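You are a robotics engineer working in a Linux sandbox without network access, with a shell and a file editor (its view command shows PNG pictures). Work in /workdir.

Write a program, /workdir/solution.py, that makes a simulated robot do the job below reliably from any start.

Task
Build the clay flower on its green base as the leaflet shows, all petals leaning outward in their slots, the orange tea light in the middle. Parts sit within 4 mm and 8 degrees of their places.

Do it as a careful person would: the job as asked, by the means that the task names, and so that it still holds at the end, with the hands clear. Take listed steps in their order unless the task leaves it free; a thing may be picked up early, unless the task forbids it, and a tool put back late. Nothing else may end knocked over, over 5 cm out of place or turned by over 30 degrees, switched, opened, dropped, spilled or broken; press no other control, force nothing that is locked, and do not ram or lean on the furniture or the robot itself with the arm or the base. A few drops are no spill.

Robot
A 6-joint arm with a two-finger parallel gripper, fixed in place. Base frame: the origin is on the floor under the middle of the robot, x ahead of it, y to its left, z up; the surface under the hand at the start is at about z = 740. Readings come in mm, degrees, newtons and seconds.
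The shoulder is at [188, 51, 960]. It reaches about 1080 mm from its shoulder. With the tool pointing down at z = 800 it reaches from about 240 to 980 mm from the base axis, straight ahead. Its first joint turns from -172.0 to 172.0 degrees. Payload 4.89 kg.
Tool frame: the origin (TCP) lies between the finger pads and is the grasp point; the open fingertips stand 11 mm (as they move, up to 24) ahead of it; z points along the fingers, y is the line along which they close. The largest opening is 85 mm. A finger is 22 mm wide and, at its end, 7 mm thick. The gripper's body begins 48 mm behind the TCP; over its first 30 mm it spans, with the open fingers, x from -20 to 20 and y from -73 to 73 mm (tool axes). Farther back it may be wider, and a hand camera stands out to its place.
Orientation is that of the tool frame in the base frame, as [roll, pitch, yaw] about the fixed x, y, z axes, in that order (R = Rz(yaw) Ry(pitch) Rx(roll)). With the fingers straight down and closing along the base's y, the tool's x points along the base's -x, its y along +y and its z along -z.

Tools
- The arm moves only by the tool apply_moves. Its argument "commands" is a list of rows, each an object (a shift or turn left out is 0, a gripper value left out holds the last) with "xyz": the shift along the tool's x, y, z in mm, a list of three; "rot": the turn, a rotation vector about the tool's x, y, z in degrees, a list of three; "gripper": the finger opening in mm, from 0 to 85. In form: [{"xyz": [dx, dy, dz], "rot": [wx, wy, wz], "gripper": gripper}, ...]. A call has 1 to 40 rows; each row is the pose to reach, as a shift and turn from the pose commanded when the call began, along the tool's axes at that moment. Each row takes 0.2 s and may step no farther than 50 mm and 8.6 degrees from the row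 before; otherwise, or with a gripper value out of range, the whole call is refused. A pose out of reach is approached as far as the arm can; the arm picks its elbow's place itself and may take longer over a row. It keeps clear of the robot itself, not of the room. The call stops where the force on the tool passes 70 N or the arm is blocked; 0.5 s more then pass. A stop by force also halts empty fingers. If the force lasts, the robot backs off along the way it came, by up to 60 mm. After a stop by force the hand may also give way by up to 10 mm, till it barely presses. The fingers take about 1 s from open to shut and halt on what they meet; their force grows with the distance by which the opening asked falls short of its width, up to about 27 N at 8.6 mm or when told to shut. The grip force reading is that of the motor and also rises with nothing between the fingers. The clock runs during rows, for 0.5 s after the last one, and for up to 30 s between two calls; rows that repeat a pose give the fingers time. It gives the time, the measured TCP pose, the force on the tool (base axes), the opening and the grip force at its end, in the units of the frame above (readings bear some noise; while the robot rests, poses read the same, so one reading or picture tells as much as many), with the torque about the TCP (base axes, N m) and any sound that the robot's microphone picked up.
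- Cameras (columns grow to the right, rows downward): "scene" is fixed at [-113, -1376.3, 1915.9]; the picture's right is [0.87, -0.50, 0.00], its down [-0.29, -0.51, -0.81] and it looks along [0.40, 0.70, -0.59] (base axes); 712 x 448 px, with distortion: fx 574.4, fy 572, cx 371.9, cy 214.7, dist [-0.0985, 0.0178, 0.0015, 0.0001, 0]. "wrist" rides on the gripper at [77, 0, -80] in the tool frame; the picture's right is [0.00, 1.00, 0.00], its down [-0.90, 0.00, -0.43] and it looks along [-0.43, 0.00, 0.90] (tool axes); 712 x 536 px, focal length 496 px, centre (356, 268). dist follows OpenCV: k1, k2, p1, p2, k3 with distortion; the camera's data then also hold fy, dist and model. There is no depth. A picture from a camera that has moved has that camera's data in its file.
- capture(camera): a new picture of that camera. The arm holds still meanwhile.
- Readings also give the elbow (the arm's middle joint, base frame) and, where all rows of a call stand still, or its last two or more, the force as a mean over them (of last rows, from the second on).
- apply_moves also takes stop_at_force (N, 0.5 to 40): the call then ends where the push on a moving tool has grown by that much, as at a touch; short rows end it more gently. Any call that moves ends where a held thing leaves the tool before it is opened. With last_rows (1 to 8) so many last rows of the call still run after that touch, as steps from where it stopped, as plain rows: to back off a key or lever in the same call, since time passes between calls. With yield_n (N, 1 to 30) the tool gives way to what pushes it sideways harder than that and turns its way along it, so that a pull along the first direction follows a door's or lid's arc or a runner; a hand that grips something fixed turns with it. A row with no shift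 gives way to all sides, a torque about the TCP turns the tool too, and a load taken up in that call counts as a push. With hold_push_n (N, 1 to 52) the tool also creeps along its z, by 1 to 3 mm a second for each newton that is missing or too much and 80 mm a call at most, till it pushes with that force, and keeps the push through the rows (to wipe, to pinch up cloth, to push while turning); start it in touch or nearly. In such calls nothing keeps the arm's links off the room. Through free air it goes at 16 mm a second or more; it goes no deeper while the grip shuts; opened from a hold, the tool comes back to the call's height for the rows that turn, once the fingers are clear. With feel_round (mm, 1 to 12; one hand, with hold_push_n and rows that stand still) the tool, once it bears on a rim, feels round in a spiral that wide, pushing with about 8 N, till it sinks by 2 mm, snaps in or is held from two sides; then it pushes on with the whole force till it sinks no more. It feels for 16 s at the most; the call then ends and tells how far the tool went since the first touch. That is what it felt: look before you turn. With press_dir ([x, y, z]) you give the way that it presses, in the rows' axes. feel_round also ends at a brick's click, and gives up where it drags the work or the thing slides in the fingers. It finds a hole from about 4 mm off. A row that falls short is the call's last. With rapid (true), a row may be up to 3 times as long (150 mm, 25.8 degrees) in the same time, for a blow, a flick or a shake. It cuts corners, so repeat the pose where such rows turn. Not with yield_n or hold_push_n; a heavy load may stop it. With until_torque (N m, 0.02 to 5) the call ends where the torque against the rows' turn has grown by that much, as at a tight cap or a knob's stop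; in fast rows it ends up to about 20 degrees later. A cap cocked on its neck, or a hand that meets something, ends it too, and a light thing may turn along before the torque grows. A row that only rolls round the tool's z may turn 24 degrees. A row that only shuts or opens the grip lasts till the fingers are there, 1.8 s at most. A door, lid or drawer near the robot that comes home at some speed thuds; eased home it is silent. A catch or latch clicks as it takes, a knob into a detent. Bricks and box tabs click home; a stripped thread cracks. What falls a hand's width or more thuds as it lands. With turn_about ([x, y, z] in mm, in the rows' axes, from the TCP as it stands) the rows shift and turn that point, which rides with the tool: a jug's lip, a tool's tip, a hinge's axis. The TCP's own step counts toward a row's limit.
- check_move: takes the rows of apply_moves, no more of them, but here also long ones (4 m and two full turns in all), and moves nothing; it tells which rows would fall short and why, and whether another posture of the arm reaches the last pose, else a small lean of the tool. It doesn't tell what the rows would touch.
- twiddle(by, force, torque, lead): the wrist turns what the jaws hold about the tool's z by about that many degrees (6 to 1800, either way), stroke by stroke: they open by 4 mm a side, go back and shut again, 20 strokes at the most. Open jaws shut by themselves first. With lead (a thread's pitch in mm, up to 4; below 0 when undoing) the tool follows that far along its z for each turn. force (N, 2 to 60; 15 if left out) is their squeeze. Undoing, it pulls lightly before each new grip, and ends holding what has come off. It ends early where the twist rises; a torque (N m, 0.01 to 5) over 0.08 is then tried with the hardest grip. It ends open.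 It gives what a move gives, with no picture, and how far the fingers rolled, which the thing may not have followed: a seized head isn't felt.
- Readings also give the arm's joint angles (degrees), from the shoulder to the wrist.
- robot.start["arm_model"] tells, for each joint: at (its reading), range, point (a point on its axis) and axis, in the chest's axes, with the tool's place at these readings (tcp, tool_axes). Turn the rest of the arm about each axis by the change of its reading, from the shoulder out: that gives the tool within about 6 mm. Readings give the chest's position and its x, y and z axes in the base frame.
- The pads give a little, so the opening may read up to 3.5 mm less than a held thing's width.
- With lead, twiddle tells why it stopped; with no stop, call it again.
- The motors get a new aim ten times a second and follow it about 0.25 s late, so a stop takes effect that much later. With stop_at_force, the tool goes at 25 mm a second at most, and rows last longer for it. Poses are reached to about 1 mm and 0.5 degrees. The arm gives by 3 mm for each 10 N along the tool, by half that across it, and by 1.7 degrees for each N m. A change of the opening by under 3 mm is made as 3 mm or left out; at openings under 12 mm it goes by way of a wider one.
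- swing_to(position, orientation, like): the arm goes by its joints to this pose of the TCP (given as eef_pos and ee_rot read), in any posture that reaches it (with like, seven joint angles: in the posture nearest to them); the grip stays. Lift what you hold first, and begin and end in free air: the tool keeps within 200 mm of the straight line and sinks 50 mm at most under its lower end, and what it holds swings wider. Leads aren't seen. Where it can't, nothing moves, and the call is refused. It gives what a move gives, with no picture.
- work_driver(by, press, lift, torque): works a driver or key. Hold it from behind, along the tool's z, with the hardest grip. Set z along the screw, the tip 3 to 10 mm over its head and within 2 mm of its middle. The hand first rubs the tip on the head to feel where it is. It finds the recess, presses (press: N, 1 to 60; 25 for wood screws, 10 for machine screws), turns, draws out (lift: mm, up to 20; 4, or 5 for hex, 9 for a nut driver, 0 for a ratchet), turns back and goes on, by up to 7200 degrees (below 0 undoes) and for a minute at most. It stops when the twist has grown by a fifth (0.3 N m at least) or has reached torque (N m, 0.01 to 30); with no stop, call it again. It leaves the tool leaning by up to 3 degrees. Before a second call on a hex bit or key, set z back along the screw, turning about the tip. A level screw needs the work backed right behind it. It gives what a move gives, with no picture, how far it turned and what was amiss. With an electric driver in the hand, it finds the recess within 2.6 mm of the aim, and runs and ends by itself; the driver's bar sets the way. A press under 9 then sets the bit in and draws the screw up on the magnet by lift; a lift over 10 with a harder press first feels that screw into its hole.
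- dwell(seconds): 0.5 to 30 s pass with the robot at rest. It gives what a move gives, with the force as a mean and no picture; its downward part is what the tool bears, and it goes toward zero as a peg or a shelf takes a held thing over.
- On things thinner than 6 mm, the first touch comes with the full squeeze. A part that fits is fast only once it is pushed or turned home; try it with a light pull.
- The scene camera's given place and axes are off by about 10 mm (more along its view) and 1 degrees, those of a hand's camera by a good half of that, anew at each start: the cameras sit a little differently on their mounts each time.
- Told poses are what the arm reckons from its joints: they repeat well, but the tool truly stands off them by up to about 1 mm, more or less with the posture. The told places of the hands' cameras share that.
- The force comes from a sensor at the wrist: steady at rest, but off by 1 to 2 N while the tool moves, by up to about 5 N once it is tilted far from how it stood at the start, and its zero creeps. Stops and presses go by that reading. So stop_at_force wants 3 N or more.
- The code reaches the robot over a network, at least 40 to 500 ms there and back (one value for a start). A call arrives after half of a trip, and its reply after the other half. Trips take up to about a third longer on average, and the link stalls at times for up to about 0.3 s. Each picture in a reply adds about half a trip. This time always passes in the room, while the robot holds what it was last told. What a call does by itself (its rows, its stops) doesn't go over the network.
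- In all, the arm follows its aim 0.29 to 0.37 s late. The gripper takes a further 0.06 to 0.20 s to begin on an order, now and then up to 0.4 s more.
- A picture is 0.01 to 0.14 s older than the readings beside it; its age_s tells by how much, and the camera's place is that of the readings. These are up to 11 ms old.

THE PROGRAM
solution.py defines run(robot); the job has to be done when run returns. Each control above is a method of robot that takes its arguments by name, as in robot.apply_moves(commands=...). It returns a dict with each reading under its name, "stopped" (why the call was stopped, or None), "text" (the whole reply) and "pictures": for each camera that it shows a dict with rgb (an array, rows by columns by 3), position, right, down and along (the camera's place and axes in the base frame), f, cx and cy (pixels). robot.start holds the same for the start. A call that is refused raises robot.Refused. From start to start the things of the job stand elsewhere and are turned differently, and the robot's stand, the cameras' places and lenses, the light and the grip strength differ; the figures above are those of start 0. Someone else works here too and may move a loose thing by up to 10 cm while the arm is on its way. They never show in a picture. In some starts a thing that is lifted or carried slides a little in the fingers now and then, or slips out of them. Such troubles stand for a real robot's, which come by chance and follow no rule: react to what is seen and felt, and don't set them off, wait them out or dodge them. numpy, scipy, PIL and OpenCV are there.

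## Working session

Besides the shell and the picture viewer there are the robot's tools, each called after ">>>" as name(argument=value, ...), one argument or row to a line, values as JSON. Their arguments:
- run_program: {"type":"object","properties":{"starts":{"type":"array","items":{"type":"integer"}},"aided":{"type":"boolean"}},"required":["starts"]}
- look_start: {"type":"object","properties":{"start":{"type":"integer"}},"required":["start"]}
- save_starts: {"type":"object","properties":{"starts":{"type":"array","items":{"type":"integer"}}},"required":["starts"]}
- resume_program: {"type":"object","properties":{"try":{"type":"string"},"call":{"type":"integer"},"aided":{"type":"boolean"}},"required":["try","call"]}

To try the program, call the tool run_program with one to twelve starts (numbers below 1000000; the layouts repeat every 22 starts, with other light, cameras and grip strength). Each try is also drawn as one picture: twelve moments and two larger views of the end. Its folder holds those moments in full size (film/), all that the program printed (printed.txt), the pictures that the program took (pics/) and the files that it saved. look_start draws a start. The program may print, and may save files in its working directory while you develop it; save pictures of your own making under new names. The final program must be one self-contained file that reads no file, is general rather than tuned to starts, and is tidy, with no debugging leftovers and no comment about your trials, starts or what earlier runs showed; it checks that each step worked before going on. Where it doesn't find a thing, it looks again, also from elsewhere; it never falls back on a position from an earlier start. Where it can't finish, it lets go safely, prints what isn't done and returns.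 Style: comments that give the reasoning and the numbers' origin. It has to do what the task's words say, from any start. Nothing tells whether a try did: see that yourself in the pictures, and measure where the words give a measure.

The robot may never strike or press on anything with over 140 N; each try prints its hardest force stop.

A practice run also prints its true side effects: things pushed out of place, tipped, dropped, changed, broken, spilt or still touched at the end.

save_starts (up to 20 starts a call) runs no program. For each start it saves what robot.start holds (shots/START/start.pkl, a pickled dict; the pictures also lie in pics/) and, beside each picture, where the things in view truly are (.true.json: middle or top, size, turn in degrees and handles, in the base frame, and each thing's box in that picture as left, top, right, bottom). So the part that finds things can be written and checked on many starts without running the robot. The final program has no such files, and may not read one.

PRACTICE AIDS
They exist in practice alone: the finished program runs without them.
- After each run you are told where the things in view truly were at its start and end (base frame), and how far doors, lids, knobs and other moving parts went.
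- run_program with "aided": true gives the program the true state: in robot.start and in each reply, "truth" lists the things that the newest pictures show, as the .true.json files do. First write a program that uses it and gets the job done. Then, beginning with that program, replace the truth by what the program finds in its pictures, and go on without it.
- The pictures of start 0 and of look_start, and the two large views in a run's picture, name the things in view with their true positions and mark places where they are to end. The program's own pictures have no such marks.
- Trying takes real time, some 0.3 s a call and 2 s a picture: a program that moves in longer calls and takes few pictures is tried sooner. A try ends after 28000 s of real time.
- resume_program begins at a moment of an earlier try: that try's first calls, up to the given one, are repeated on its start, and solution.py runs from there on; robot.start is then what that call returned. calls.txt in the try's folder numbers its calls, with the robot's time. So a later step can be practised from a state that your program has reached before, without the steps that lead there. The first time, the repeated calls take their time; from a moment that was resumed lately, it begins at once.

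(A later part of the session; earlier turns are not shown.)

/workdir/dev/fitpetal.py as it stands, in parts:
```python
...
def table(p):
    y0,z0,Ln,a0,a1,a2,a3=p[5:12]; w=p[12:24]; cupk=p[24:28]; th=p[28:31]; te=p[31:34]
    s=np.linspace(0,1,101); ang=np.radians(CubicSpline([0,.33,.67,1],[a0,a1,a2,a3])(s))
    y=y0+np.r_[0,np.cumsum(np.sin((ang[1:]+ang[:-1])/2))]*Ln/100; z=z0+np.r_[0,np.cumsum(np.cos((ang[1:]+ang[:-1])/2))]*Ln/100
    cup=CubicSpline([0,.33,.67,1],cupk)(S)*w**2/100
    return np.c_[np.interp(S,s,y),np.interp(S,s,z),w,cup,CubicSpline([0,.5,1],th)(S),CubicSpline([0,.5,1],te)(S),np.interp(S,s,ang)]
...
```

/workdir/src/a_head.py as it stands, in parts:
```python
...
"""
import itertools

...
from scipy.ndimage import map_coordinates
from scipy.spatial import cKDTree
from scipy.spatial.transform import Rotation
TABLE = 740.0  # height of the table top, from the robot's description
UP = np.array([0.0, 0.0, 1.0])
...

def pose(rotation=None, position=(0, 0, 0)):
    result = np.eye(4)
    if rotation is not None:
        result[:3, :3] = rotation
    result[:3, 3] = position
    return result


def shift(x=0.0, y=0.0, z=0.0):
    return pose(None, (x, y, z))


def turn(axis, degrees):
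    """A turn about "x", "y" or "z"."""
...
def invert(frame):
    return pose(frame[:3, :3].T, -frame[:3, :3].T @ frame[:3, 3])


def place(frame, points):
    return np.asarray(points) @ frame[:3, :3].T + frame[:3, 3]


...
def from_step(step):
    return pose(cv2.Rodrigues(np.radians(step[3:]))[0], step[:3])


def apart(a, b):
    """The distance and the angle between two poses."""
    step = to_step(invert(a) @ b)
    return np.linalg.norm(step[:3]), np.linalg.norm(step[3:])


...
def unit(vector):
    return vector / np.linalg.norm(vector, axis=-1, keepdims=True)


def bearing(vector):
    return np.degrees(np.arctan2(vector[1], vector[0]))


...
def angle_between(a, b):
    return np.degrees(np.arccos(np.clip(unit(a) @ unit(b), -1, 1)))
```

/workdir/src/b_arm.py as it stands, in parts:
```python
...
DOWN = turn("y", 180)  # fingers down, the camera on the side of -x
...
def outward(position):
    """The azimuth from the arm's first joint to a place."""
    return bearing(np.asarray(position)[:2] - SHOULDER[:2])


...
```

View /workdir/tmp/a.png

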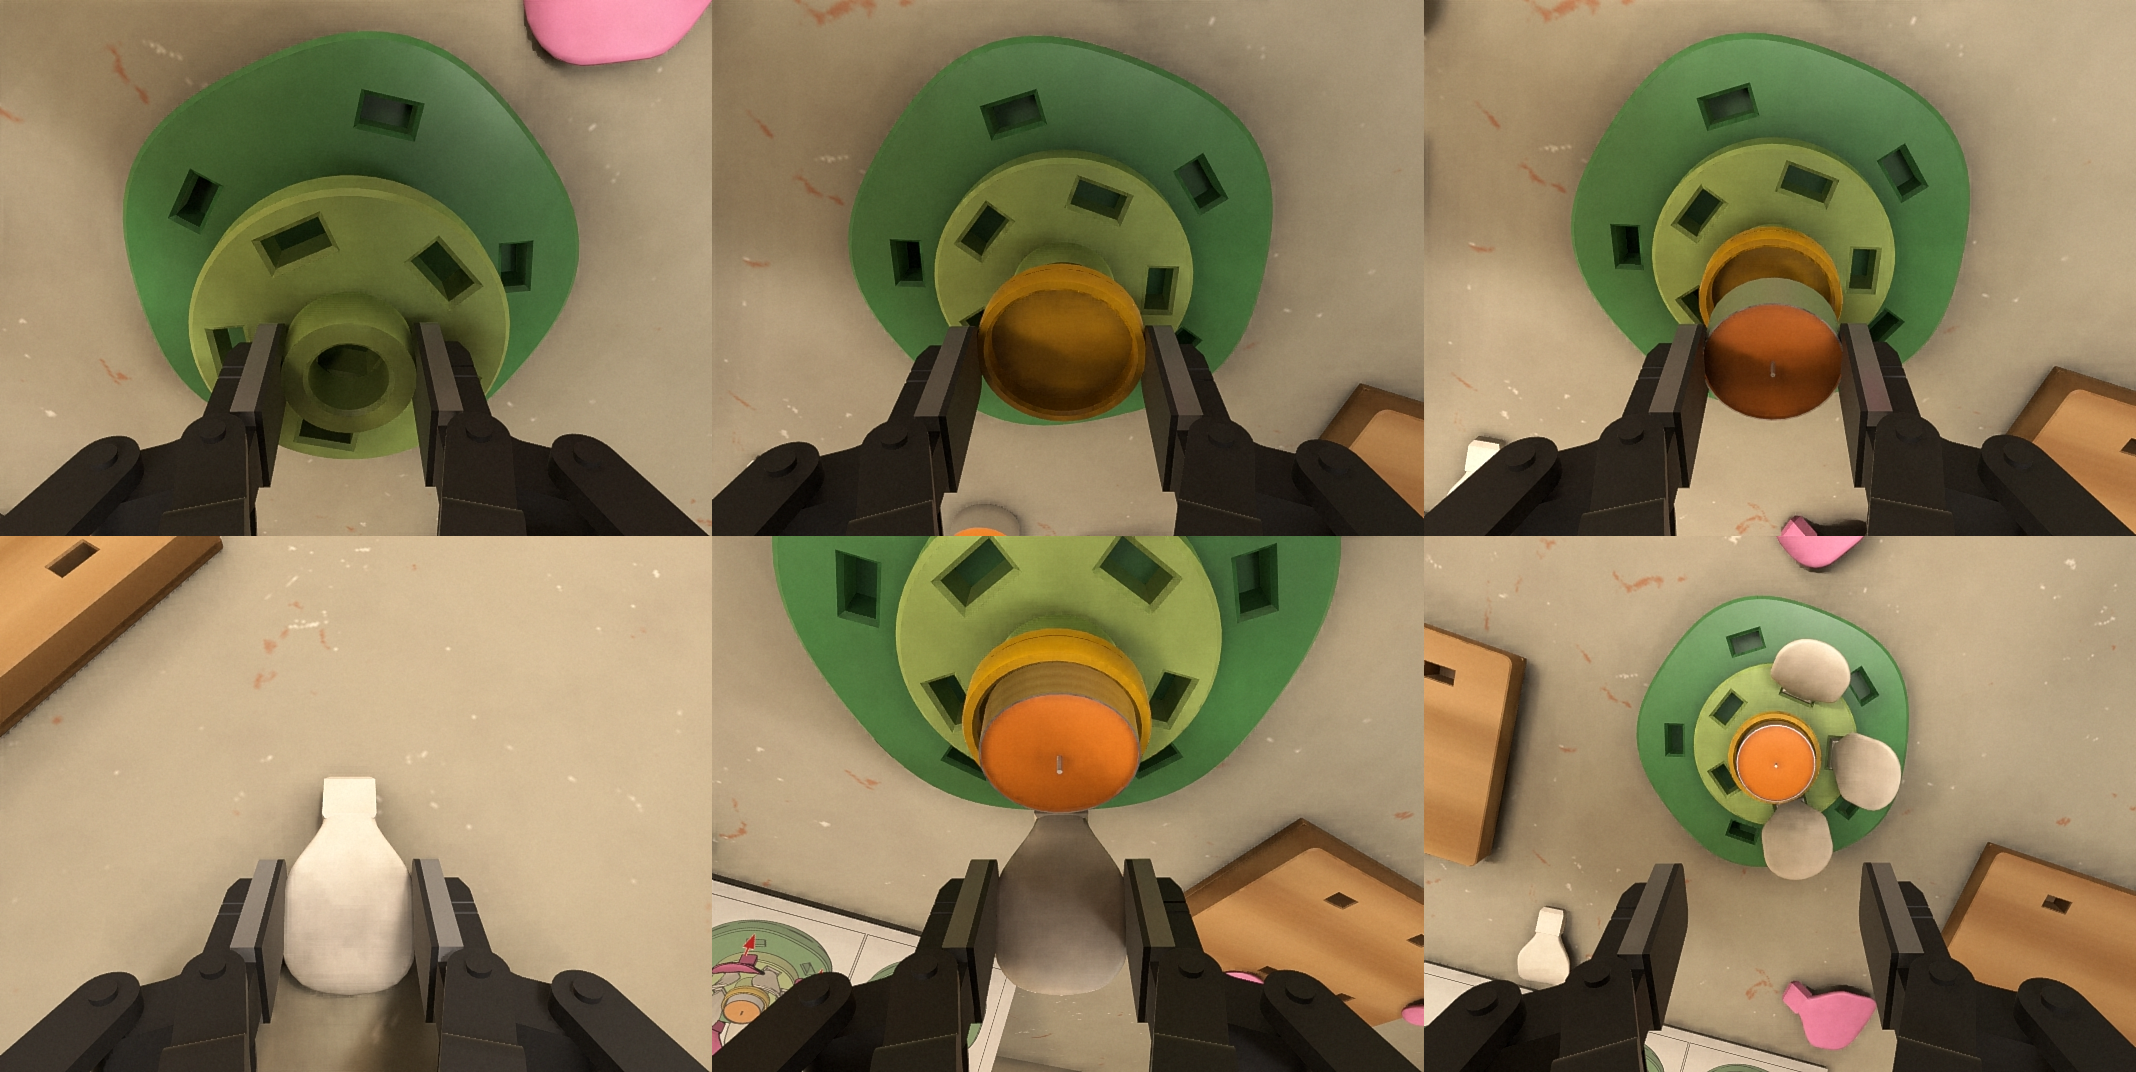

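```bash
cd /workdir && sed -i 's/^from scipy.spatial import cKDTree/from scipy.spatial import ConvexHull/' src/a_head.py && cat > src/c_shapes.py <<'EOF'


# ---------------------------------------------------------------- shapes
# All sizes of things were measured in close pictures from the wrist camera. A thing's frame
# has its origin in the middle of its underside, as it sits in the finished flower.

def block(xs, ys, zs):
    return np.array(list(itertools.product(xs, ys, zs)), float)


def disc(*levels, lobes=0.0):
    """A round body from (radius, height) pairs, with five lobes if asked, one of them at +y."""
    angle = np.radians(np.arange(0, 360, 6))
    way = np.c_[-np.sin(angle), np.cos(angle), 0 * angle]
    return np.vstack([way * (radius + lobes * np.cos(5 * angle))[:, None] + height * UP
                      for radius, height in levels])


def skin(pieces, spacing):
    """Points all over the faces of convex pieces."""
    points = []
    for piece in pieces:
        for a, b, c in piece[ConvexHull(piece, qhull_options="QJ").simplices]:
            count = int(np.linalg.norm([a - b, b - c, c - a], axis=1).max() / spacing) + 2
            i, j = np.tril_indices(count)
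            points.append(a + (np.outer(i, b - a) + np.outer(j, c - b)) / (count - 1))
    points = np.vstack(points)
    return points[np.unique(np.round(points / spacing * 1.5), axis=0, return_index=True)[1]]


def slot_frames(radius, height):
    return [turn("z", 72 * k) @ shift(0, radius, height) for k in range(5)]


def slot_edges(radius, height):
    """Points on the upper and lower edges of the slots' chamfers, and their ways outward."""
    points, ways = [], []
    for slot in slot_frames(radius, height):
        for half_x, half_y, depth in (9.85, 5.85, 0.0), (8.35, 4.35, -1.5):
            for side in -1, 1:
                edge = [(x, side * half_y, depth) for x in np.linspace(-7, 7, 7)]
                edge += [(side * half_x, y, depth) for y in np.linspace(-3, 3, 4)]
                points.append(place(slot, edge))
                ways += [side * slot[:3, 1]] * 7 + [side * slot[:3, 0]] * 4
    return np.vstack(points), np.array(ways)


class Shape:
    """A kind of thing, as a union of convex pieces."""

    def __init__(self, name, pieces, count=1, period=360, rest=np.eye(4), marks=None,
                 coloured=None, spacing=2.5):
        self.name, self.count = name, count
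        self.period = period  # the least turn about z that leaves it the same; 0 if round
        self.pieces = coloured or pieces  # what shows in the thing's colour
        self.corners = np.vstack(pieces)
        self.skin = skin(pieces, spacing)
        self.middle = (self.corners.min(0) + self.corners.max(0)) / 2
        self.size = 2 * np.linalg.norm(self.corners - self.middle, axis=1).max()
        self.marks = marks  # edges within the outline
        self.rest = rest  # how it lies on a bare table
        self.attitudes = [rest]  # how it is looked for

    def on_table(self, attitude, position=(0, 0), gap=0.0):
        """The pose with this attitude, the middle over position, that touches the table."""
        attitude = pose(attitude[:3, :3])
        middle, lowest = place(attitude, self.middle), place(attitude, self.corners)[:, 2].min()
        return shift(position[0] - middle[0], position[1] - middle[1],
                     TABLE + gap - lowest) @ attitude


def petal(name, blade, lying):
    """A 16 x 8 mm tab along z, and a blade that curves out toward +y.

    Each row of blade is a cut across it: y and z of its middle, its half width, how far its
    edges are cupped inward, and its thickness.
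    """
    blade = np.array(blade)
    along = unit(np.gradient(blade[:, :2], axis=0))
    halves = []
    for (y, z, half, cup, thick), (out, up) in zip(blade, along):
        x = np.array([0, half / 2, half - thick / 2, half - thick / 7, half])
        depth = thick / 2 * np.array([1, 1, 1, 0.7, 0])
        x, depth = np.r_[x, x[:-1]], np.r_[depth, -depth[:-1]]
        depth -= cup * (x / half) ** 2
        halves.append(np.c_[x, y + depth * up, z - depth * out])
    pieces = [np.vstack([block((-6.2, 6.2), (-2.2, 2.2), (0,)),
                         block((-8, 8), (-4, 4), (1.8, 17))])]
    pieces += [np.vstack(pair) * (side, 1, 1) for pair in zip(halves, halves[1:])
               for side in (-1, 1)]
    shape = Shape(name, pieces, count=5, rest=turn("x", -lying), spacing=2.0)
    # It may also lie rolled over, or with either end up on something.
    shape.attitudes = [turn("x", raised) @ turn("y", rolled) @ shape.rest
                       for raised in (0, 20, -20) for rolled in range(0, 360, 30)]
    return shape


BASE = Shape("base", [disc((79, 0), (80, 2), (80, 19), (78, 21), lobes=2),
                      disc((11, 21), (11, 33))], period=72, marks=slot_edges(59, 21))
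RING = Shape("ring", [disc((44.5, 0), (45.5, 1), (45.5, 14), (44.5, 15)),
                      disc((17.7, 15), (17.7, 31))], period=72, marks=slot_edges(34, 15))
SEAT = Shape("candle seat", [disc((9, 0), (10, 1), (10, 10)),
                             disc((22.5, 10), (23.5, 11), (23.5, 21), (22.7, 22))], period=0)
LIGHT = Shape("tea light", [disc((19, 0), (19, 15))], period=0,
              coloured=[disc((18.4, 14.2), (18.4, 14.6))])
for round_part in SEAT, LIGHT:  # either may come to lie tipped if it slips from the fingers
    round_part.attitudes = [turn("x", tipped) for tipped in (0, 20, 40, 65)]
SEAT.attitudes += [turn("x", 90), turn("x", 180)]
SMALL = petal("small petal", lying=72, blade=[
    (-0.2, 16.1, 8.0, 0.4, 5.5), (0.2, 20.1, 9.0, 0.7, 5.4), (1.0, 24.6, 11.3, 1.2, 5.2),
    (2.4, 30.0, 14.8, 2.1, 4.9), (4.1, 35.7, 17.7, 2.8, 4.7), (6.3, 41.4, 18.1, 2.5, 4.4),
    (8.8, 46.8, 18.1, 2.2, 4.2), (11.7, 51.5, 18.0, 2.1, 3.9), (14.7, 55.0, 16.8, 1.9, 3.8),
    (17.4, 57.2, 14.1, 1.6, 3.6), (19.6, 58.5, 10.8, 1.0, 3.5), (21.4, 59.3, 5.0, 0.3, 3.4)])
LARGE = petal("large petal", lying=52, blade=[
    (-1.6, 14.1, 8.4, 0.4, 5.7), (0.2, 18.5, 9.2, 0.5, 5.4), (3.1, 23.1, 15.4, 1.7, 5.0),
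    (7.3, 28.2, 22.9, 4.1, 4.6), (12.3, 33.4, 26.2, 5.1, 4.2), (17.5, 38.4, 26.1, 4.5, 3.7),
    (22.8, 43.3, 26.2, 3.9, 3.3), (28.0, 47.4, 25.5, 3.2, 3.0), (32.6, 50.3, 22.4, 2.2, 2.7),
    (36.4, 52.0, 18.1, 1.4, 2.5), (39.3, 52.7, 13.2, 0.8, 2.3), (41.7, 53.0, 6.2, 0.2, 2.2)])
BOARD = Shape("drying board", [block((-127.5, 127.5), (-68.5, 68.5), (0, 20))], count=2,
              period=180, spacing=3.5)
# An A3 sheet that stands on its long edge and leans back toward +y.
LEAFLET = Shape("leaflet", [block((-210, 210), (0, 1), (0, 297))], rest=turn("x", -27), spacing=8)
PARTS = RING, SEAT, LIGHT, SMALL, LARGE  # in the leaflet's order


def fingertip(opening):
    """How far the fingertips stand ahead of the TCP; they swing on links 57 mm long."""
    return 24 - 57 + np.sqrt(57 ** 2 - (opening / 2 - 6.2) ** 2)


def finger_pieces(opening):
    """The two fingers in the tool frame: each a pad, a thicker root, a knuckle and links."""
    half, tip = opening / 2, fingertip(opening)
    finger = [block((-11, 11), (half, half + 7.5), (tip - 38, tip)),
              np.vstack([block((-8, 8), (half + 7, half + 9), (tip - 38, tip - 10)),
                         block((-8, 8), (half + 14.5,), (tip - 38, tip - 20))]),
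              block((-14, 14), (half + 2, half + 31), (tip - 58, tip - 38)),
              block((-20, 20), (half / 2, 60 + half * 0.31), (-75, tip - 54))]
    return [piece * (1, side, 1) for piece in finger for side in (-1, 1)]
EOF
cat > src/d_sight.py <<'EOF'


# ---------------------------------------------------------------- pictures

# A colour is the pair log(R/G), log(B/G), less the table's: shade, exposure and the camera's
# colour cast then drop out. Each kind has a range of that pair's angle and of its length.
HUES = {BASE: ((-195, -132), (0.27, 9)), RING: ((-132, -97), (0.22, 9)),
        SEAT: ((-97, -70), (0.5, 9)), LIGHT: ((-70, -38), (0.62, 9)),
        BOARD: ((-72, -32), (0.15, 0.62)), LARGE: ((5, 70), (0.24, 9))}


def colours(rgb):
    """The colour pair and the log brightness; the added 6 counts calm the grain in shadows."""
    logs = np.log(cv2.GaussianBlur(rgb.astype(np.float32), (0, 0), 0.8) + 6)
    return logs[..., 0] - logs[..., 1], logs[..., 2] - logs[..., 1], logs[..., 1]


def sample(image, pixels, beyond=0.0):
    return map_coordinates(image, np.moveaxis(pixels, -1, 0)[::-1], order=1, cval=beyond,
                           output=np.float32)


def grown(mask, radius):
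    size = 2 * int(radius) + 1
    kernel = cv2.getStructuringElement(cv2.MORPH_ELLIPSE, (size, size))
    return cv2.dilate(mask.astype(np.uint8), kernel) > 0


def fill(mask, polygon):
    polygon = np.round(np.clip(polygon, -2e4, 2e4) * 16).astype(np.int32)
    cv2.fillConvexPoly(mask, cv2.convexHull(polygon), 1, shift=4)


class Pinhole:
    """A camera at a pose whose axes are the picture's right, its down and the line of sight."""

    def __init__(self, frame, focal, centre, size):
        self.frame, self.focal, self.centre, self.size = frame, focal, np.array(centre), size

    def project(self, points):
        local = (points - self.frame[:3, 3]) @ self.frame[:3, :3]
        return local[..., :2] / np.maximum(local[..., 2:], 1.0) * self.focal + self.centre

    def meet(self, pixel, height):
        """Where the ray through a pixel meets a level."""
        ray = self.frame[:3, :3] @ np.r_[(np.array(pixel) - self.centre) / self.focal, 1]
        return self.frame[:3, 3] + ray * (height - self.frame[2, 3]) / min(ray[2], -1e-3)

    def scale(self, point):
        """Pixels per mm at a point."""
        return self.focal / max((point - self.frame[:3, 3]) @ self.frame[:3, 2], 1.0)

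    def cover(self, pieces, frame):
        """The pixels that convex pieces cover."""
        mask = np.zeros(self.size, np.uint8)
        for piece in pieces:
            fill(mask, self.project(place(frame, piece)))
        return mask > 0

    def outline(self, shape, frame, spacing=3.0):
        """Points of a thing that lie on its outline, and the outline's normals there."""
        pieces = [place(frame, piece) for piece in shape.pieces]
        flats = [self.project(piece) for piece in pieces]
        low = np.clip(np.vstack(flats).min(0) - 2, 0, self.size[::-1])
        high = np.clip(np.vstack(flats).max(0) + 2, 0, self.size[::-1])
        # Drawn three times as fine, to tell the true outline from seams between the pieces.
        mask = np.zeros(((high - low)[::-1] * 3 + 1).astype(int), np.uint8)
        starts, ends = [], []
        for piece, flat in zip(pieces, flats):
            hull = cv2.convexHull(flat.astype(np.float32), returnPoints=False)[:, 0]
            fill(mask, (flat[hull] - low) * 3)
            starts.append(piece[hull])
            ends.append(piece[np.r_[hull[1:], hull[0]]])
        starts, ends = np.vstack(starts), np.vstack(ends)
        sides = self.project(ends) - self.project(starts)
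        lengths = np.minimum(np.linalg.norm(sides, axis=1), 2000) + 1e-6
        reached = np.cumsum(lengths)
        marks = np.arange(0, reached[-1], spacing)
        side = np.searchsorted(reached, marks)
        share = (reached[side] - marks) / lengths[side]
        points = ends[side] + (starts - ends)[side] * share[:, None]
        normals = unit(sides[side] @ [[0, -1], [1, 0]] + 1e-9)
        outer = sample(mask, (self.project(points) + 0.6 * normals - low) * 3, beyond=1) < 0.5
        return points[outer], normals[outer]


class Eye:
    """What is learnt about the wrist camera: its mount's error and the table's colour."""

    def __init__(self):
        self.error = np.eye(4)
        self.tints = []


class View(Pinhole):
    """A picture from the wrist camera."""

    def __init__(self, picture, tool, opening, eye):
        self.rgb, self.tool, self.opening, self.eye = picture["rgb"], tool, opening, eye
        self.told = pose(np.transpose([picture[k] for k in ("right", "down", "along")]),
                         picture["position"])
        super().__init__(self.told @ eye.error, picture["f"], (picture["cx"], picture["cy"]),
                         self.rgb.shape[:2])
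        self.channels = cv2.split(cv2.GaussianBlur(self.rgb.astype(np.float32), (0, 0), 0.6))
        self.masks = {}
        self.aim()

    def aim(self):
        """Applies the mount's error, as far as it is known."""
        self.frame = self.told @ self.eye.error
        self.clear = ~grown(self.cover(finger_pieces(self.opening), self.tool), 5)

    def tint(self):
        """The commonest colour, which is the table's in a view from high up."""
        return [np.median(plane[self.clear]) for plane in colours(self.rgb)[:2]]

    def mask(self, kind):
        """The pixels that have the colour of a kind of thing, or of the "table"."""
        if not self.masks:
            red, blue, bright = colours(self.rgb)
            tint = np.median(self.eye.tints, axis=0).astype(np.float32)
            red, blue = red - tint[0], blue - tint[1]
            hue = (np.degrees(np.arctan2(blue, red)) + 210) % 360 - 210
            strength = np.hypot(red, blue)
            for shape, (hues, strengths) in HUES.items():
                self.masks[shape] = ((hue > hues[0]) & (hue <= hues[1]) & (bright > 3)
                                     & (strength > strengths[0]) & (strength <= strengths[1]))
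            # White clay is only 0.09 bluer and 0.37 brighter than the table, whose own sheen
            # varies nearly as much, so it is compared with the table close by.
            plain = (strength < 0.075) & self.clear
            bluer, brighter = (plane - self.surround(plane, plain) for plane in (blue, bright))
            pale = (abs(red) < 0.13) & (blue > -0.03) & (blue < 0.45)
            self.masks[SMALL] = pale & (bluer + 0.2 * brighter > 0.07)
            self.masks[LEAFLET] = pale & (cv2.blur(blue, (5, 5)) > 0.055) & (brighter > -0.7)
            self.masks["table"] = (strength < 0.12) & (abs(brighter + 0.05) < 0.25)
        return self.masks[kind]

    @staticmethod
    def surround(plane, chosen):
        """A smooth mean of the chosen pixels round each pixel."""
        weight = chosen[::8, ::8] + np.float32(1e-6)
        mean = (cv2.GaussianBlur(plane[::8, ::8] * weight, (0, 0), 7)
                / cv2.GaussianBlur(weight, (0, 0), 7))
        return cv2.resize(mean, plane.shape[::-1])

    def sees(self, points):
        return sample(self.clear.view(np.uint8), self.project(points)) > 0.5

    def edges(self, pixels, normals, reach, kind=None):
        """How far out along the normals the nearest clear edges lie, and how clear they are.

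        With a kind, an edge is where its colour ends; without, any change of colour is one.
        """
        steps = np.arange(-reach - 2, reach + 2.1, 0.5)
        beside = np.array([-1.2, 0, 1.2])[:, None, None, None] * (normals[:, None, ::-1] * (1, -1))
        spots = pixels[:, None] + normals[:, None] * steps[:, None] + beside
        if kind:
            profile = sample(self.mask(kind).view(np.uint8), spots).mean(0)
            change = profile[:, :-8] + profile[:, 2:-6] - profile[:, 6:-2] - profile[:, 8:]
            change /= 2
        else:
            profile = np.array([sample(plane, spots).mean(0) for plane in self.channels])
            change = np.linalg.norm(profile[..., 3:-5] - profile[..., 5:-3], axis=0)
            change /= 0.12 * profile.mean(axis=(0, 2))[:, None] + 4  # 1 is a plain edge
        steps = steps[4:-4]
        peak = (change[:, 1:-1] >= change[:, :-2]) & (change[:, 1:-1] >= change[:, 2:])
        worth = peak * np.sqrt(np.maximum(change[:, 1:-1], 0)) * (1.5 - abs(steps[1:-1]) / reach)
        rows, best = np.arange(len(pixels)), worth.argmax(1) + 1
        before, top, after = (change[rows, best + k] for k in (-1, 0, 1))
        bend = np.minimum(before - 2 * top + after, -1e-6)
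        return (steps[best] + np.clip((before - after) / bend / 4, -0.25, 0.25),
                np.clip(top, 0, 1) * peak[rows, best - 1])


# ---------------------------------------------------------------- fitting shapes to pictures

# How far a fit may stray from its first guess: shifts along and turns about x, y and z.
ON_TABLE = np.array([30, 30, 0.02, 0.02, 0.02, 20])
ANYHOW = np.array([30, 30, 4, 15, 15, 20])
# The reach of each round's search for edges in pixels, and whether it goes by the colour mask.
ROUGH = [(12, True), (8, True), (5, True), (3, True)]
FINE = [(2.5, False), (2, False), (2, False)]


def visible_edges(shape, frame, view, with_marks):
    points, normals = view.outline(shape, frame)
    if with_marks and shape.marks:
        marks, ways = place(frame, shape.marks[0]), shape.marks[1] @ frame[:3, :3].T
        along = view.project(marks + np.cross(ways, frame[:3, 2])) - view.project(marks)
        points = np.vstack([points, marks])
        normals = np.vstack([normals, unit(along @ [[0, -1], [1, 0]] + 1e-9)])
    seen = view.sees(points)
    return points[seen], normals[seen]


def refine(shape, frame, views, slack, rounds, axes=np.eye(3), calibrate=False):
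    """Moves a thing till its edges lie on those in the views (Gauss-Newton, robust weights).

    slack is given in axes. With calibrate, the error of the camera's mount is fitted too.
    """
    pivot = pose(axes, place(frame, shape.middle))
    first, moved = invert(pivot) @ frame, np.zeros(12)
    eye = views[0].eye
    mount = eye.error
    # The mount is said to be off by some 5 mm and half a degree.
    slack = np.r_[slack, np.repeat([5.0, 0.7], 3) if calibrate else np.full(6, 1e-6)]
    for reach, by_colour in rounds:
        slopes, gaps, weights = [np.zeros((0, 12))], [[]], [[]]
        for view in views:
            points, normals = visible_edges(shape, frame, view, not by_colour)
            if len(points) == 0:
                continue
            gap, clarity = view.edges(view.project(points), normals, reach,
                                      shape if by_colour else None)
            local = place(invert(view.frame), points)
            pull = np.c_[normals, -(normals * local[:, :2]).sum(1) / local[:, 2]]
            pull *= view.focal / local[:, 2:]
            push = pull @ view.frame[:3, :3].T
            lever = np.cross(points - place(frame, shape.middle), push)
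            slopes.append(np.c_[push @ axes, np.radians(lever @ axes),
                                -pull, -np.radians(np.cross(local, pull))])
            gaps.append(gap)
            weights.append(clarity)
        slopes, gaps, weights = np.vstack(slopes), np.concatenate(gaps), np.concatenate(weights)
        step = np.zeros(12)
        for width in reach, reach / 2, reach / 3, reach / 3:
            # Neighbouring edge points err alike, so each counts for a fifth.
            weight = weights / (1 + ((gaps - slopes @ step) / width) ** 2) ** 2 / 5
            step = np.linalg.solve((slopes.T * weight) @ slopes + np.diag(slack ** -2.0),
                                   (slopes.T * weight) @ gaps - moved / slack ** 2)
        moved += step
        frame = pivot @ from_step(moved[:6]) @ first
        if calibrate:
            eye.error = mount @ from_step(moved[6:])
            for view in views:
                view.aim()
    return frame


def match(shape, frame, views, by_colour=True):
    """How well a pose agrees with the views, up to 1: edges in place, its own colour within."""
    hits, filled = [], []
    for view in views:
        points, normals = visible_edges(shape, frame, view, True)
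        if len(points) > 10:
            gap, clarity = view.edges(view.project(points), normals, 3)
            hits.append(np.minimum(2 * clarity, 1) / (1 + gap ** 2))
            filled.append(view.mask(shape)[view.cover(shape.pieces, frame) & view.clear])
    if not hits:
        return 0.0
    return np.concatenate(hits).mean() * (min(np.concatenate(filled).mean() + 0.15, 1)
                                          if by_colour else 1)


@functools.cache
def probes(shape):
    """For each attitude and turn: the pose, and points just within and just outside the thing."""
    above = Pinhole(shift(z=TABLE + 1e4) @ DOWN, 1e6 / shape.size, (100, 100), (200, 200))
    poses, within, outside = [], [], []
    for attitude in shape.attitudes:
        frame = shape.on_table(attitude)
        points, normals = above.outline(shape, frame, spacing=1)
        chosen = np.linspace(0, len(points) - 1, 36).astype(int)
        ways = np.c_[normals[chosen], np.zeros(36)] @ DOWN[:3, :3] * shape.size / 25
        core = place(frame, shape.skin[np.linspace(0, len(shape.skin) - 1, 12).astype(int)])
        period = shape.period if attitude is shape.attitudes[0] else 360
        for angle in range(0, max(period, 1), 4 if shape.size > 200 else 12):
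            poses.append(turn("z", angle) @ frame)
            within.append(place(turn("z", angle), np.vstack([points[chosen] - ways, core])))
            outside.append(place(turn("z", angle), points[chosen] + 1.3 * ways))
    return np.array(poses), np.array(within), np.array(outside)


def guesses(shape, views, spot, levels):
    """The poses near a spot at which the thing's colour best fills its outline, best first."""
    poses, within, outside = probes(shape)
    cell = shape.size / 32
    corner = np.array([spot[0] - 34 * cell, spot[1] - 34 * cell, TABLE])
    counts = 69, 69, int((max(within[..., 2].max(), outside[..., 2].max()) + max(levels)
                          - TABLE) / cell) + 3
    grid = np.moveaxis(np.indices(counts), 0, -1) * cell + corner
    votes = sum(sample(np.int8(view.clear) * (2 * np.int8(view.mask(shape)) - 1),
                       view.project(grid)) for view in views).ravel()
    strides = np.array([counts[1] * counts[2], counts[2], 1])
    shifts = block(range(-12, 13, 2), range(-12, 13, 2), np.round(np.array(levels) / cell))
    offsets = ((shifts + (34, 34, 0)) @ strides).astype(int)
    scores = 0
    for points, sign in (within, 1), (outside, -1):
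        cells = np.round((points - TABLE * UP) / cell).astype(int) @ strides
        scores += sign * np.array([votes[row + offsets[:, None]].mean(1) for row in cells])
    return [shift(spot[0], spot[1]) @ shift(*shifts[scores[k].argmax()] * cell) @ poses[k]
            for k in np.argsort(-scores.max(1))]


def turned_to_slots(shape, frame, views):
    """Turns a round thing till its slots lie on the sharpest changes of brightness."""
    slopes = [np.hypot(*np.gradient(view.channels[1])) * view.clear for view in views]
    return max((frame @ turn("z", angle) for angle in np.arange(-36, 36, 1.0)),
               key=lambda turned: sum(
                   np.sqrt(sample(slope, view.project(place(turned, shape.marks[0])))).sum()
                   for slope, view in zip(slopes, views)))


def settle(shape, frame, views):
    """Fits a loose thing from a guess; gives the match and the pose.

    Most things lie plainly on the table, which leaves three unknowns and the better fit.
    """
    fits = []
    if len(shape.attitudes) > 1:
        frame = refine(shape, frame, views, ANYHOW, ROUGH + FINE)
        fits.append((match(shape, frame, views) - 0.03, frame))
    if angle_between(frame[2, :3], shape.rest[2, :3]) < 12:
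        level = turn("z", bearing(frame[:3, 0])) @ shape.rest
        frame = shape.on_table(level, place(frame, shape.middle))
        frame = refine(shape, frame, views, ON_TABLE, ROUGH)
        if shape.marks:
            frame = turned_to_slots(shape, frame, views)
        frame = refine(shape, frame, views, ON_TABLE, FINE)
        fits.append((match(shape, frame, views), frame))
    return max(fits, key=lambda fit: fit[0])


def locate(shape, views, spot):
    """Fits a thing of unknown pose near a spot; gives the match and the pose."""
    tried = []
    levels = (0, 20) if len(shape.attitudes) > 1 else (0,)  # on the table or on a board
    ranked = guesses(shape, views, spot, levels)
    plain = [frame for frame in ranked if np.allclose(frame[2, :3], shape.rest[2, :3])]
    for frame in plain[:1] + ranked[:150]:
        unlike = [apart(frame, other)[1] if shape.period == 360
                  else angle_between(frame[:3, 2], other[:3, 2]) for other in tried]
        if len(tried) < min(len(shape.attitudes), 6) and min(unlike, default=180) > 35:
            tried.append(frame)
    return max((settle(shape, frame, views) for frame in tried), key=lambda fit: fit[0])
EOF
sed -i 's/^import itertools/import functools\nimport itertools/' src/a_head.py
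cat > dev/common.py <<'EOF'
import glob,pickle,time,sys,os
_src=''.join(open(f).read() for f in sorted(glob.glob('/workdir/src/*.py')))
open('/workdir/tmp/all.py','w').write(_src)
exec(compile(_src,'/workdir/tmp/all.py','exec'))
np.set_printoptions(suppress=True,linewidth=170,precision=2)
KIND={'clay flower base':BASE,'clay petal ring':RING,'clay candle seat':SEAT,'orange tea light':LIGHT,'small clay petal':SMALL,'large clay petal':LARGE,'flower leaflet':LEAFLET,'small petal drying board':BOARD,'large petal drying board':BOARD}
def true_pose(t):
    s=KIND[t['name']]; R=turn('z',t['yaw']+(36 if s is RING else 0))@turn('x',-t['tilt'])
    if s is LEAFLET: return s.on_table(turn('z',t['yaw'])@s.rest,t['centre'])
    return shift(*(np.array(t['centre'])-place(R,s.middle)))@R
def draw(view,things,scale=1):
    im=view.rgb[:,:,::-1].copy()
    for s,f in things:
        p,n=visible_edges(s,f,view,True)
        for u in view.project(p): im[int(round(u[1])),int(round(u[0]))]=(255,255,0) if s is not SMALL else (255,0,0)
    return im
def sheet(ims,name='tmp/a.png',cols=3,scale=1):
    ims=list(ims)
    while len(ims)%cols: ims.append(ims[0]*0)
    im=np.vstack([np.hstack(ims[i:i+cols]) for i in range(0,len(ims),cols)])
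    cv2.imwrite(name,cv2.resize(im,None,fx=scale,fy=scale,interpolation=cv2.INTER_AREA))
PAL={BASE:(0,160,0),RING:(120,255,160),SEAT:(0,255,255),LIGHT:(0,100,255),BOARD:(30,80,140),LARGE:(255,0,255),LEAFLET:(255,120,0),SMALL:(255,255,255)}
def classes(v):
    im=np.zeros_like(v.rgb); im[v.mask('table')]=70
    for s,c in PAL.items(): im[v.mask(s)]=c
    im[~v.clear]=im[~v.clear]//3+np.uint8([0,0,60])
    return im
def load007(s):
    L=pickle.load(open(f'/workdir/runs/007_start{s}/log.pkl','rb')); eye=Eye()
    V=[(l['tag'],View(l['pic'],l['tool'],l['grip'],eye)) for l in L[1:]]
    sv=[v for t,v in V if t=='survey']; eye.tints=[v.tint() for v in sv]
    truth=list(L[0]['start']['truth'])
    for l in L[1:]:
        for t in l['truth']:
            if t['name'] in KIND and not any(u['name']==t['name'] and np.linalg.norm(np.subtract(u['centre'],t['centre']))<8 for u in truth): truth.append(t)
    return eye,V,sv,truth,L
EOF
cat > dev/t1.py <<'EOF'
exec(open('dev/common.py').read())
ims=[]
for s,ks in [(0,(0,2,3)),(10,(0,3,4)),(16,(2,3,5)),(21,(0,2,3))]:
    eye,V,sv,truth,L=load007(s); print(np.array(eye.tints).T); ims+=[classes(sv[k]) for k in ks]
sheet(ims,scale=.8)
print({k:v for k,v in L[1]['pic'].items() if k!='rgb'}); print([len(s.skin) for s in KIND.values()])
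EOF
time python dev/t1.py
```

```text
[[ 0.12  0.12  0.12  0.12  0.15  0.13]
 [-0.24 -0.23 -0.24 -0.24 -0.27 -0.24]]
[[ 0.08  0.09  0.1   0.1   0.11  0.07]
 [-0.22 -0.22 -0.23 -0.23 -0.24 -0.21]]
[[ 0.14  0.14  0.15  0.16  0.18  0.15]
 [-0.25 -0.25 -0.26 -0.26 -0.27 -0.25]]
[[ 0.12  0.12  0.13  0.14  0.15  0.12]
 [-0.23 -0.22 -0.24 -0.24 -0.26 -0.23]]
{'position': array([ 218.2,  354.6, 1254.3]), 'right': array([-0.91,  0.41, -0.  ]), 'down': array([0.4 , 0.88, 0.25]), 'along': array([ 0.11,  0.23, -0.97]), 'f': 495.8, 'cx': 356.0, 'cy': 268.0, 'age_s': 0.116}
[16615, 6477, 2039, 1310, 3093, 4309, 3778, 11796, 11796]
real	0m2.338s
user	0m1.875s
sys	0m0.433s
```

View /workdir/tmp/a.png

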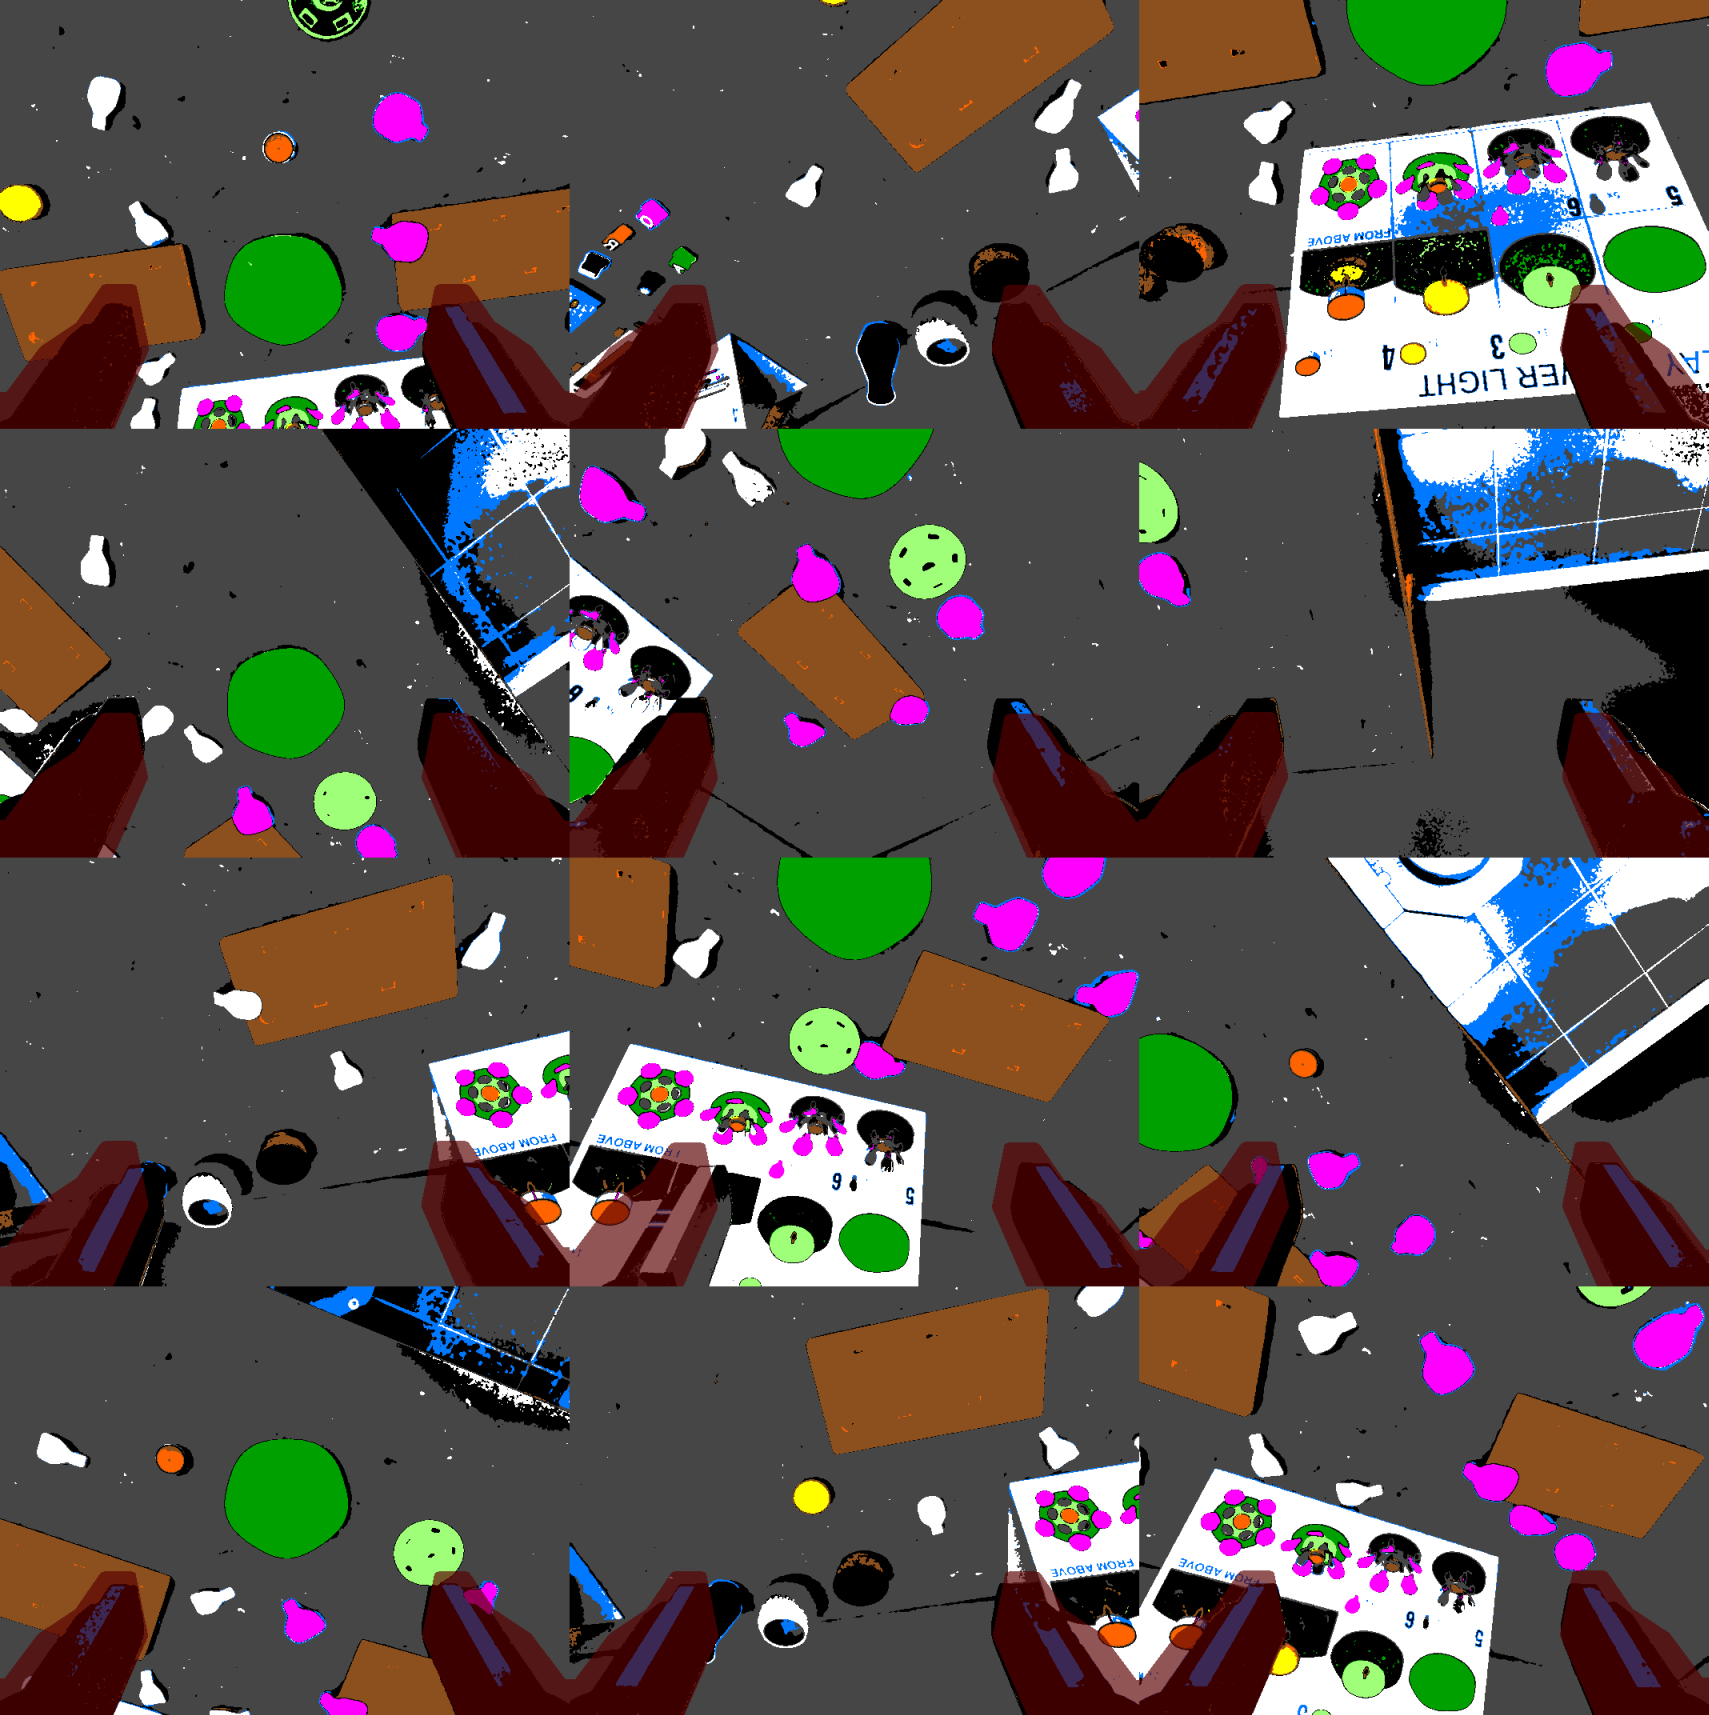

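```bash
cd /workdir && cat > dev/t2.py <<'EOF'
exec(open('dev/common.py').read())
img=np.zeros((900,900,3),np.float32)
for s in [0,3,7,10,12,13,16,19,21]:
    eye,V,sv,truth,L=load007(s); tint=np.median(eye.tints,0)
    for t,v in V:
        r,b,y=colours(v.rgb)
        T=[(KIND[t['name']],true_pose(t)) for t in truth]
        cov=[v.cover(k.pieces,f) for k,f in T]; tot=np.sum([grown(c,10) for c in cov],0)
        for (k,f),c in zip(T,cov):
            if k is LEAFLET: continue
            m=~grown(~c,9)&v.clear&(tot==1)&(y>3)
            if m.sum()<100: continue
            x=np.clip(((r[m]-tint[0])*300+450).astype(int),0,899); yy=np.clip((-(b[m]-tint[1])*300+300).astype(int),0,899)
            h=np.zeros((900,900),np.float32); np.add.at(h,(yy,x),1/m.sum())
            img+=np.minimum(h*400,.3)[...,None]*np.float32(PAL[k])
for g in np.arange(-1.4,1.5,.2):
    img[:,int(g*300+450.5)]+=40; 
    if 0<=300.5-g*300<900: img[int(300.5-g*300)]+=40
img[:,450]+=90; img[300]+=90
cv2.imwrite('tmp/a.png',np.clip(img,0,255).astype(np.uint8)[60:860,130:800])
print(L[1]['pic']['right'].tolist(),L[1]['pic']['position'].tolist())
EOF
sed -i 's/block((-20, 20), (half \/ 2, 60 + half \* 0.31), (-75, tip - 54))\]/block((-20, 20), (half \/ 2, 60 + half * 0.31), (-60, tip - 54))]/' src/c_shapes.py; time python dev/t2.py
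```

```text
[-0.9109, 0.4126, -0.0026] [218.2, 354.6, 1254.3]
real	0m25.661s
user	0m24.588s
sys	0m0.403s
```

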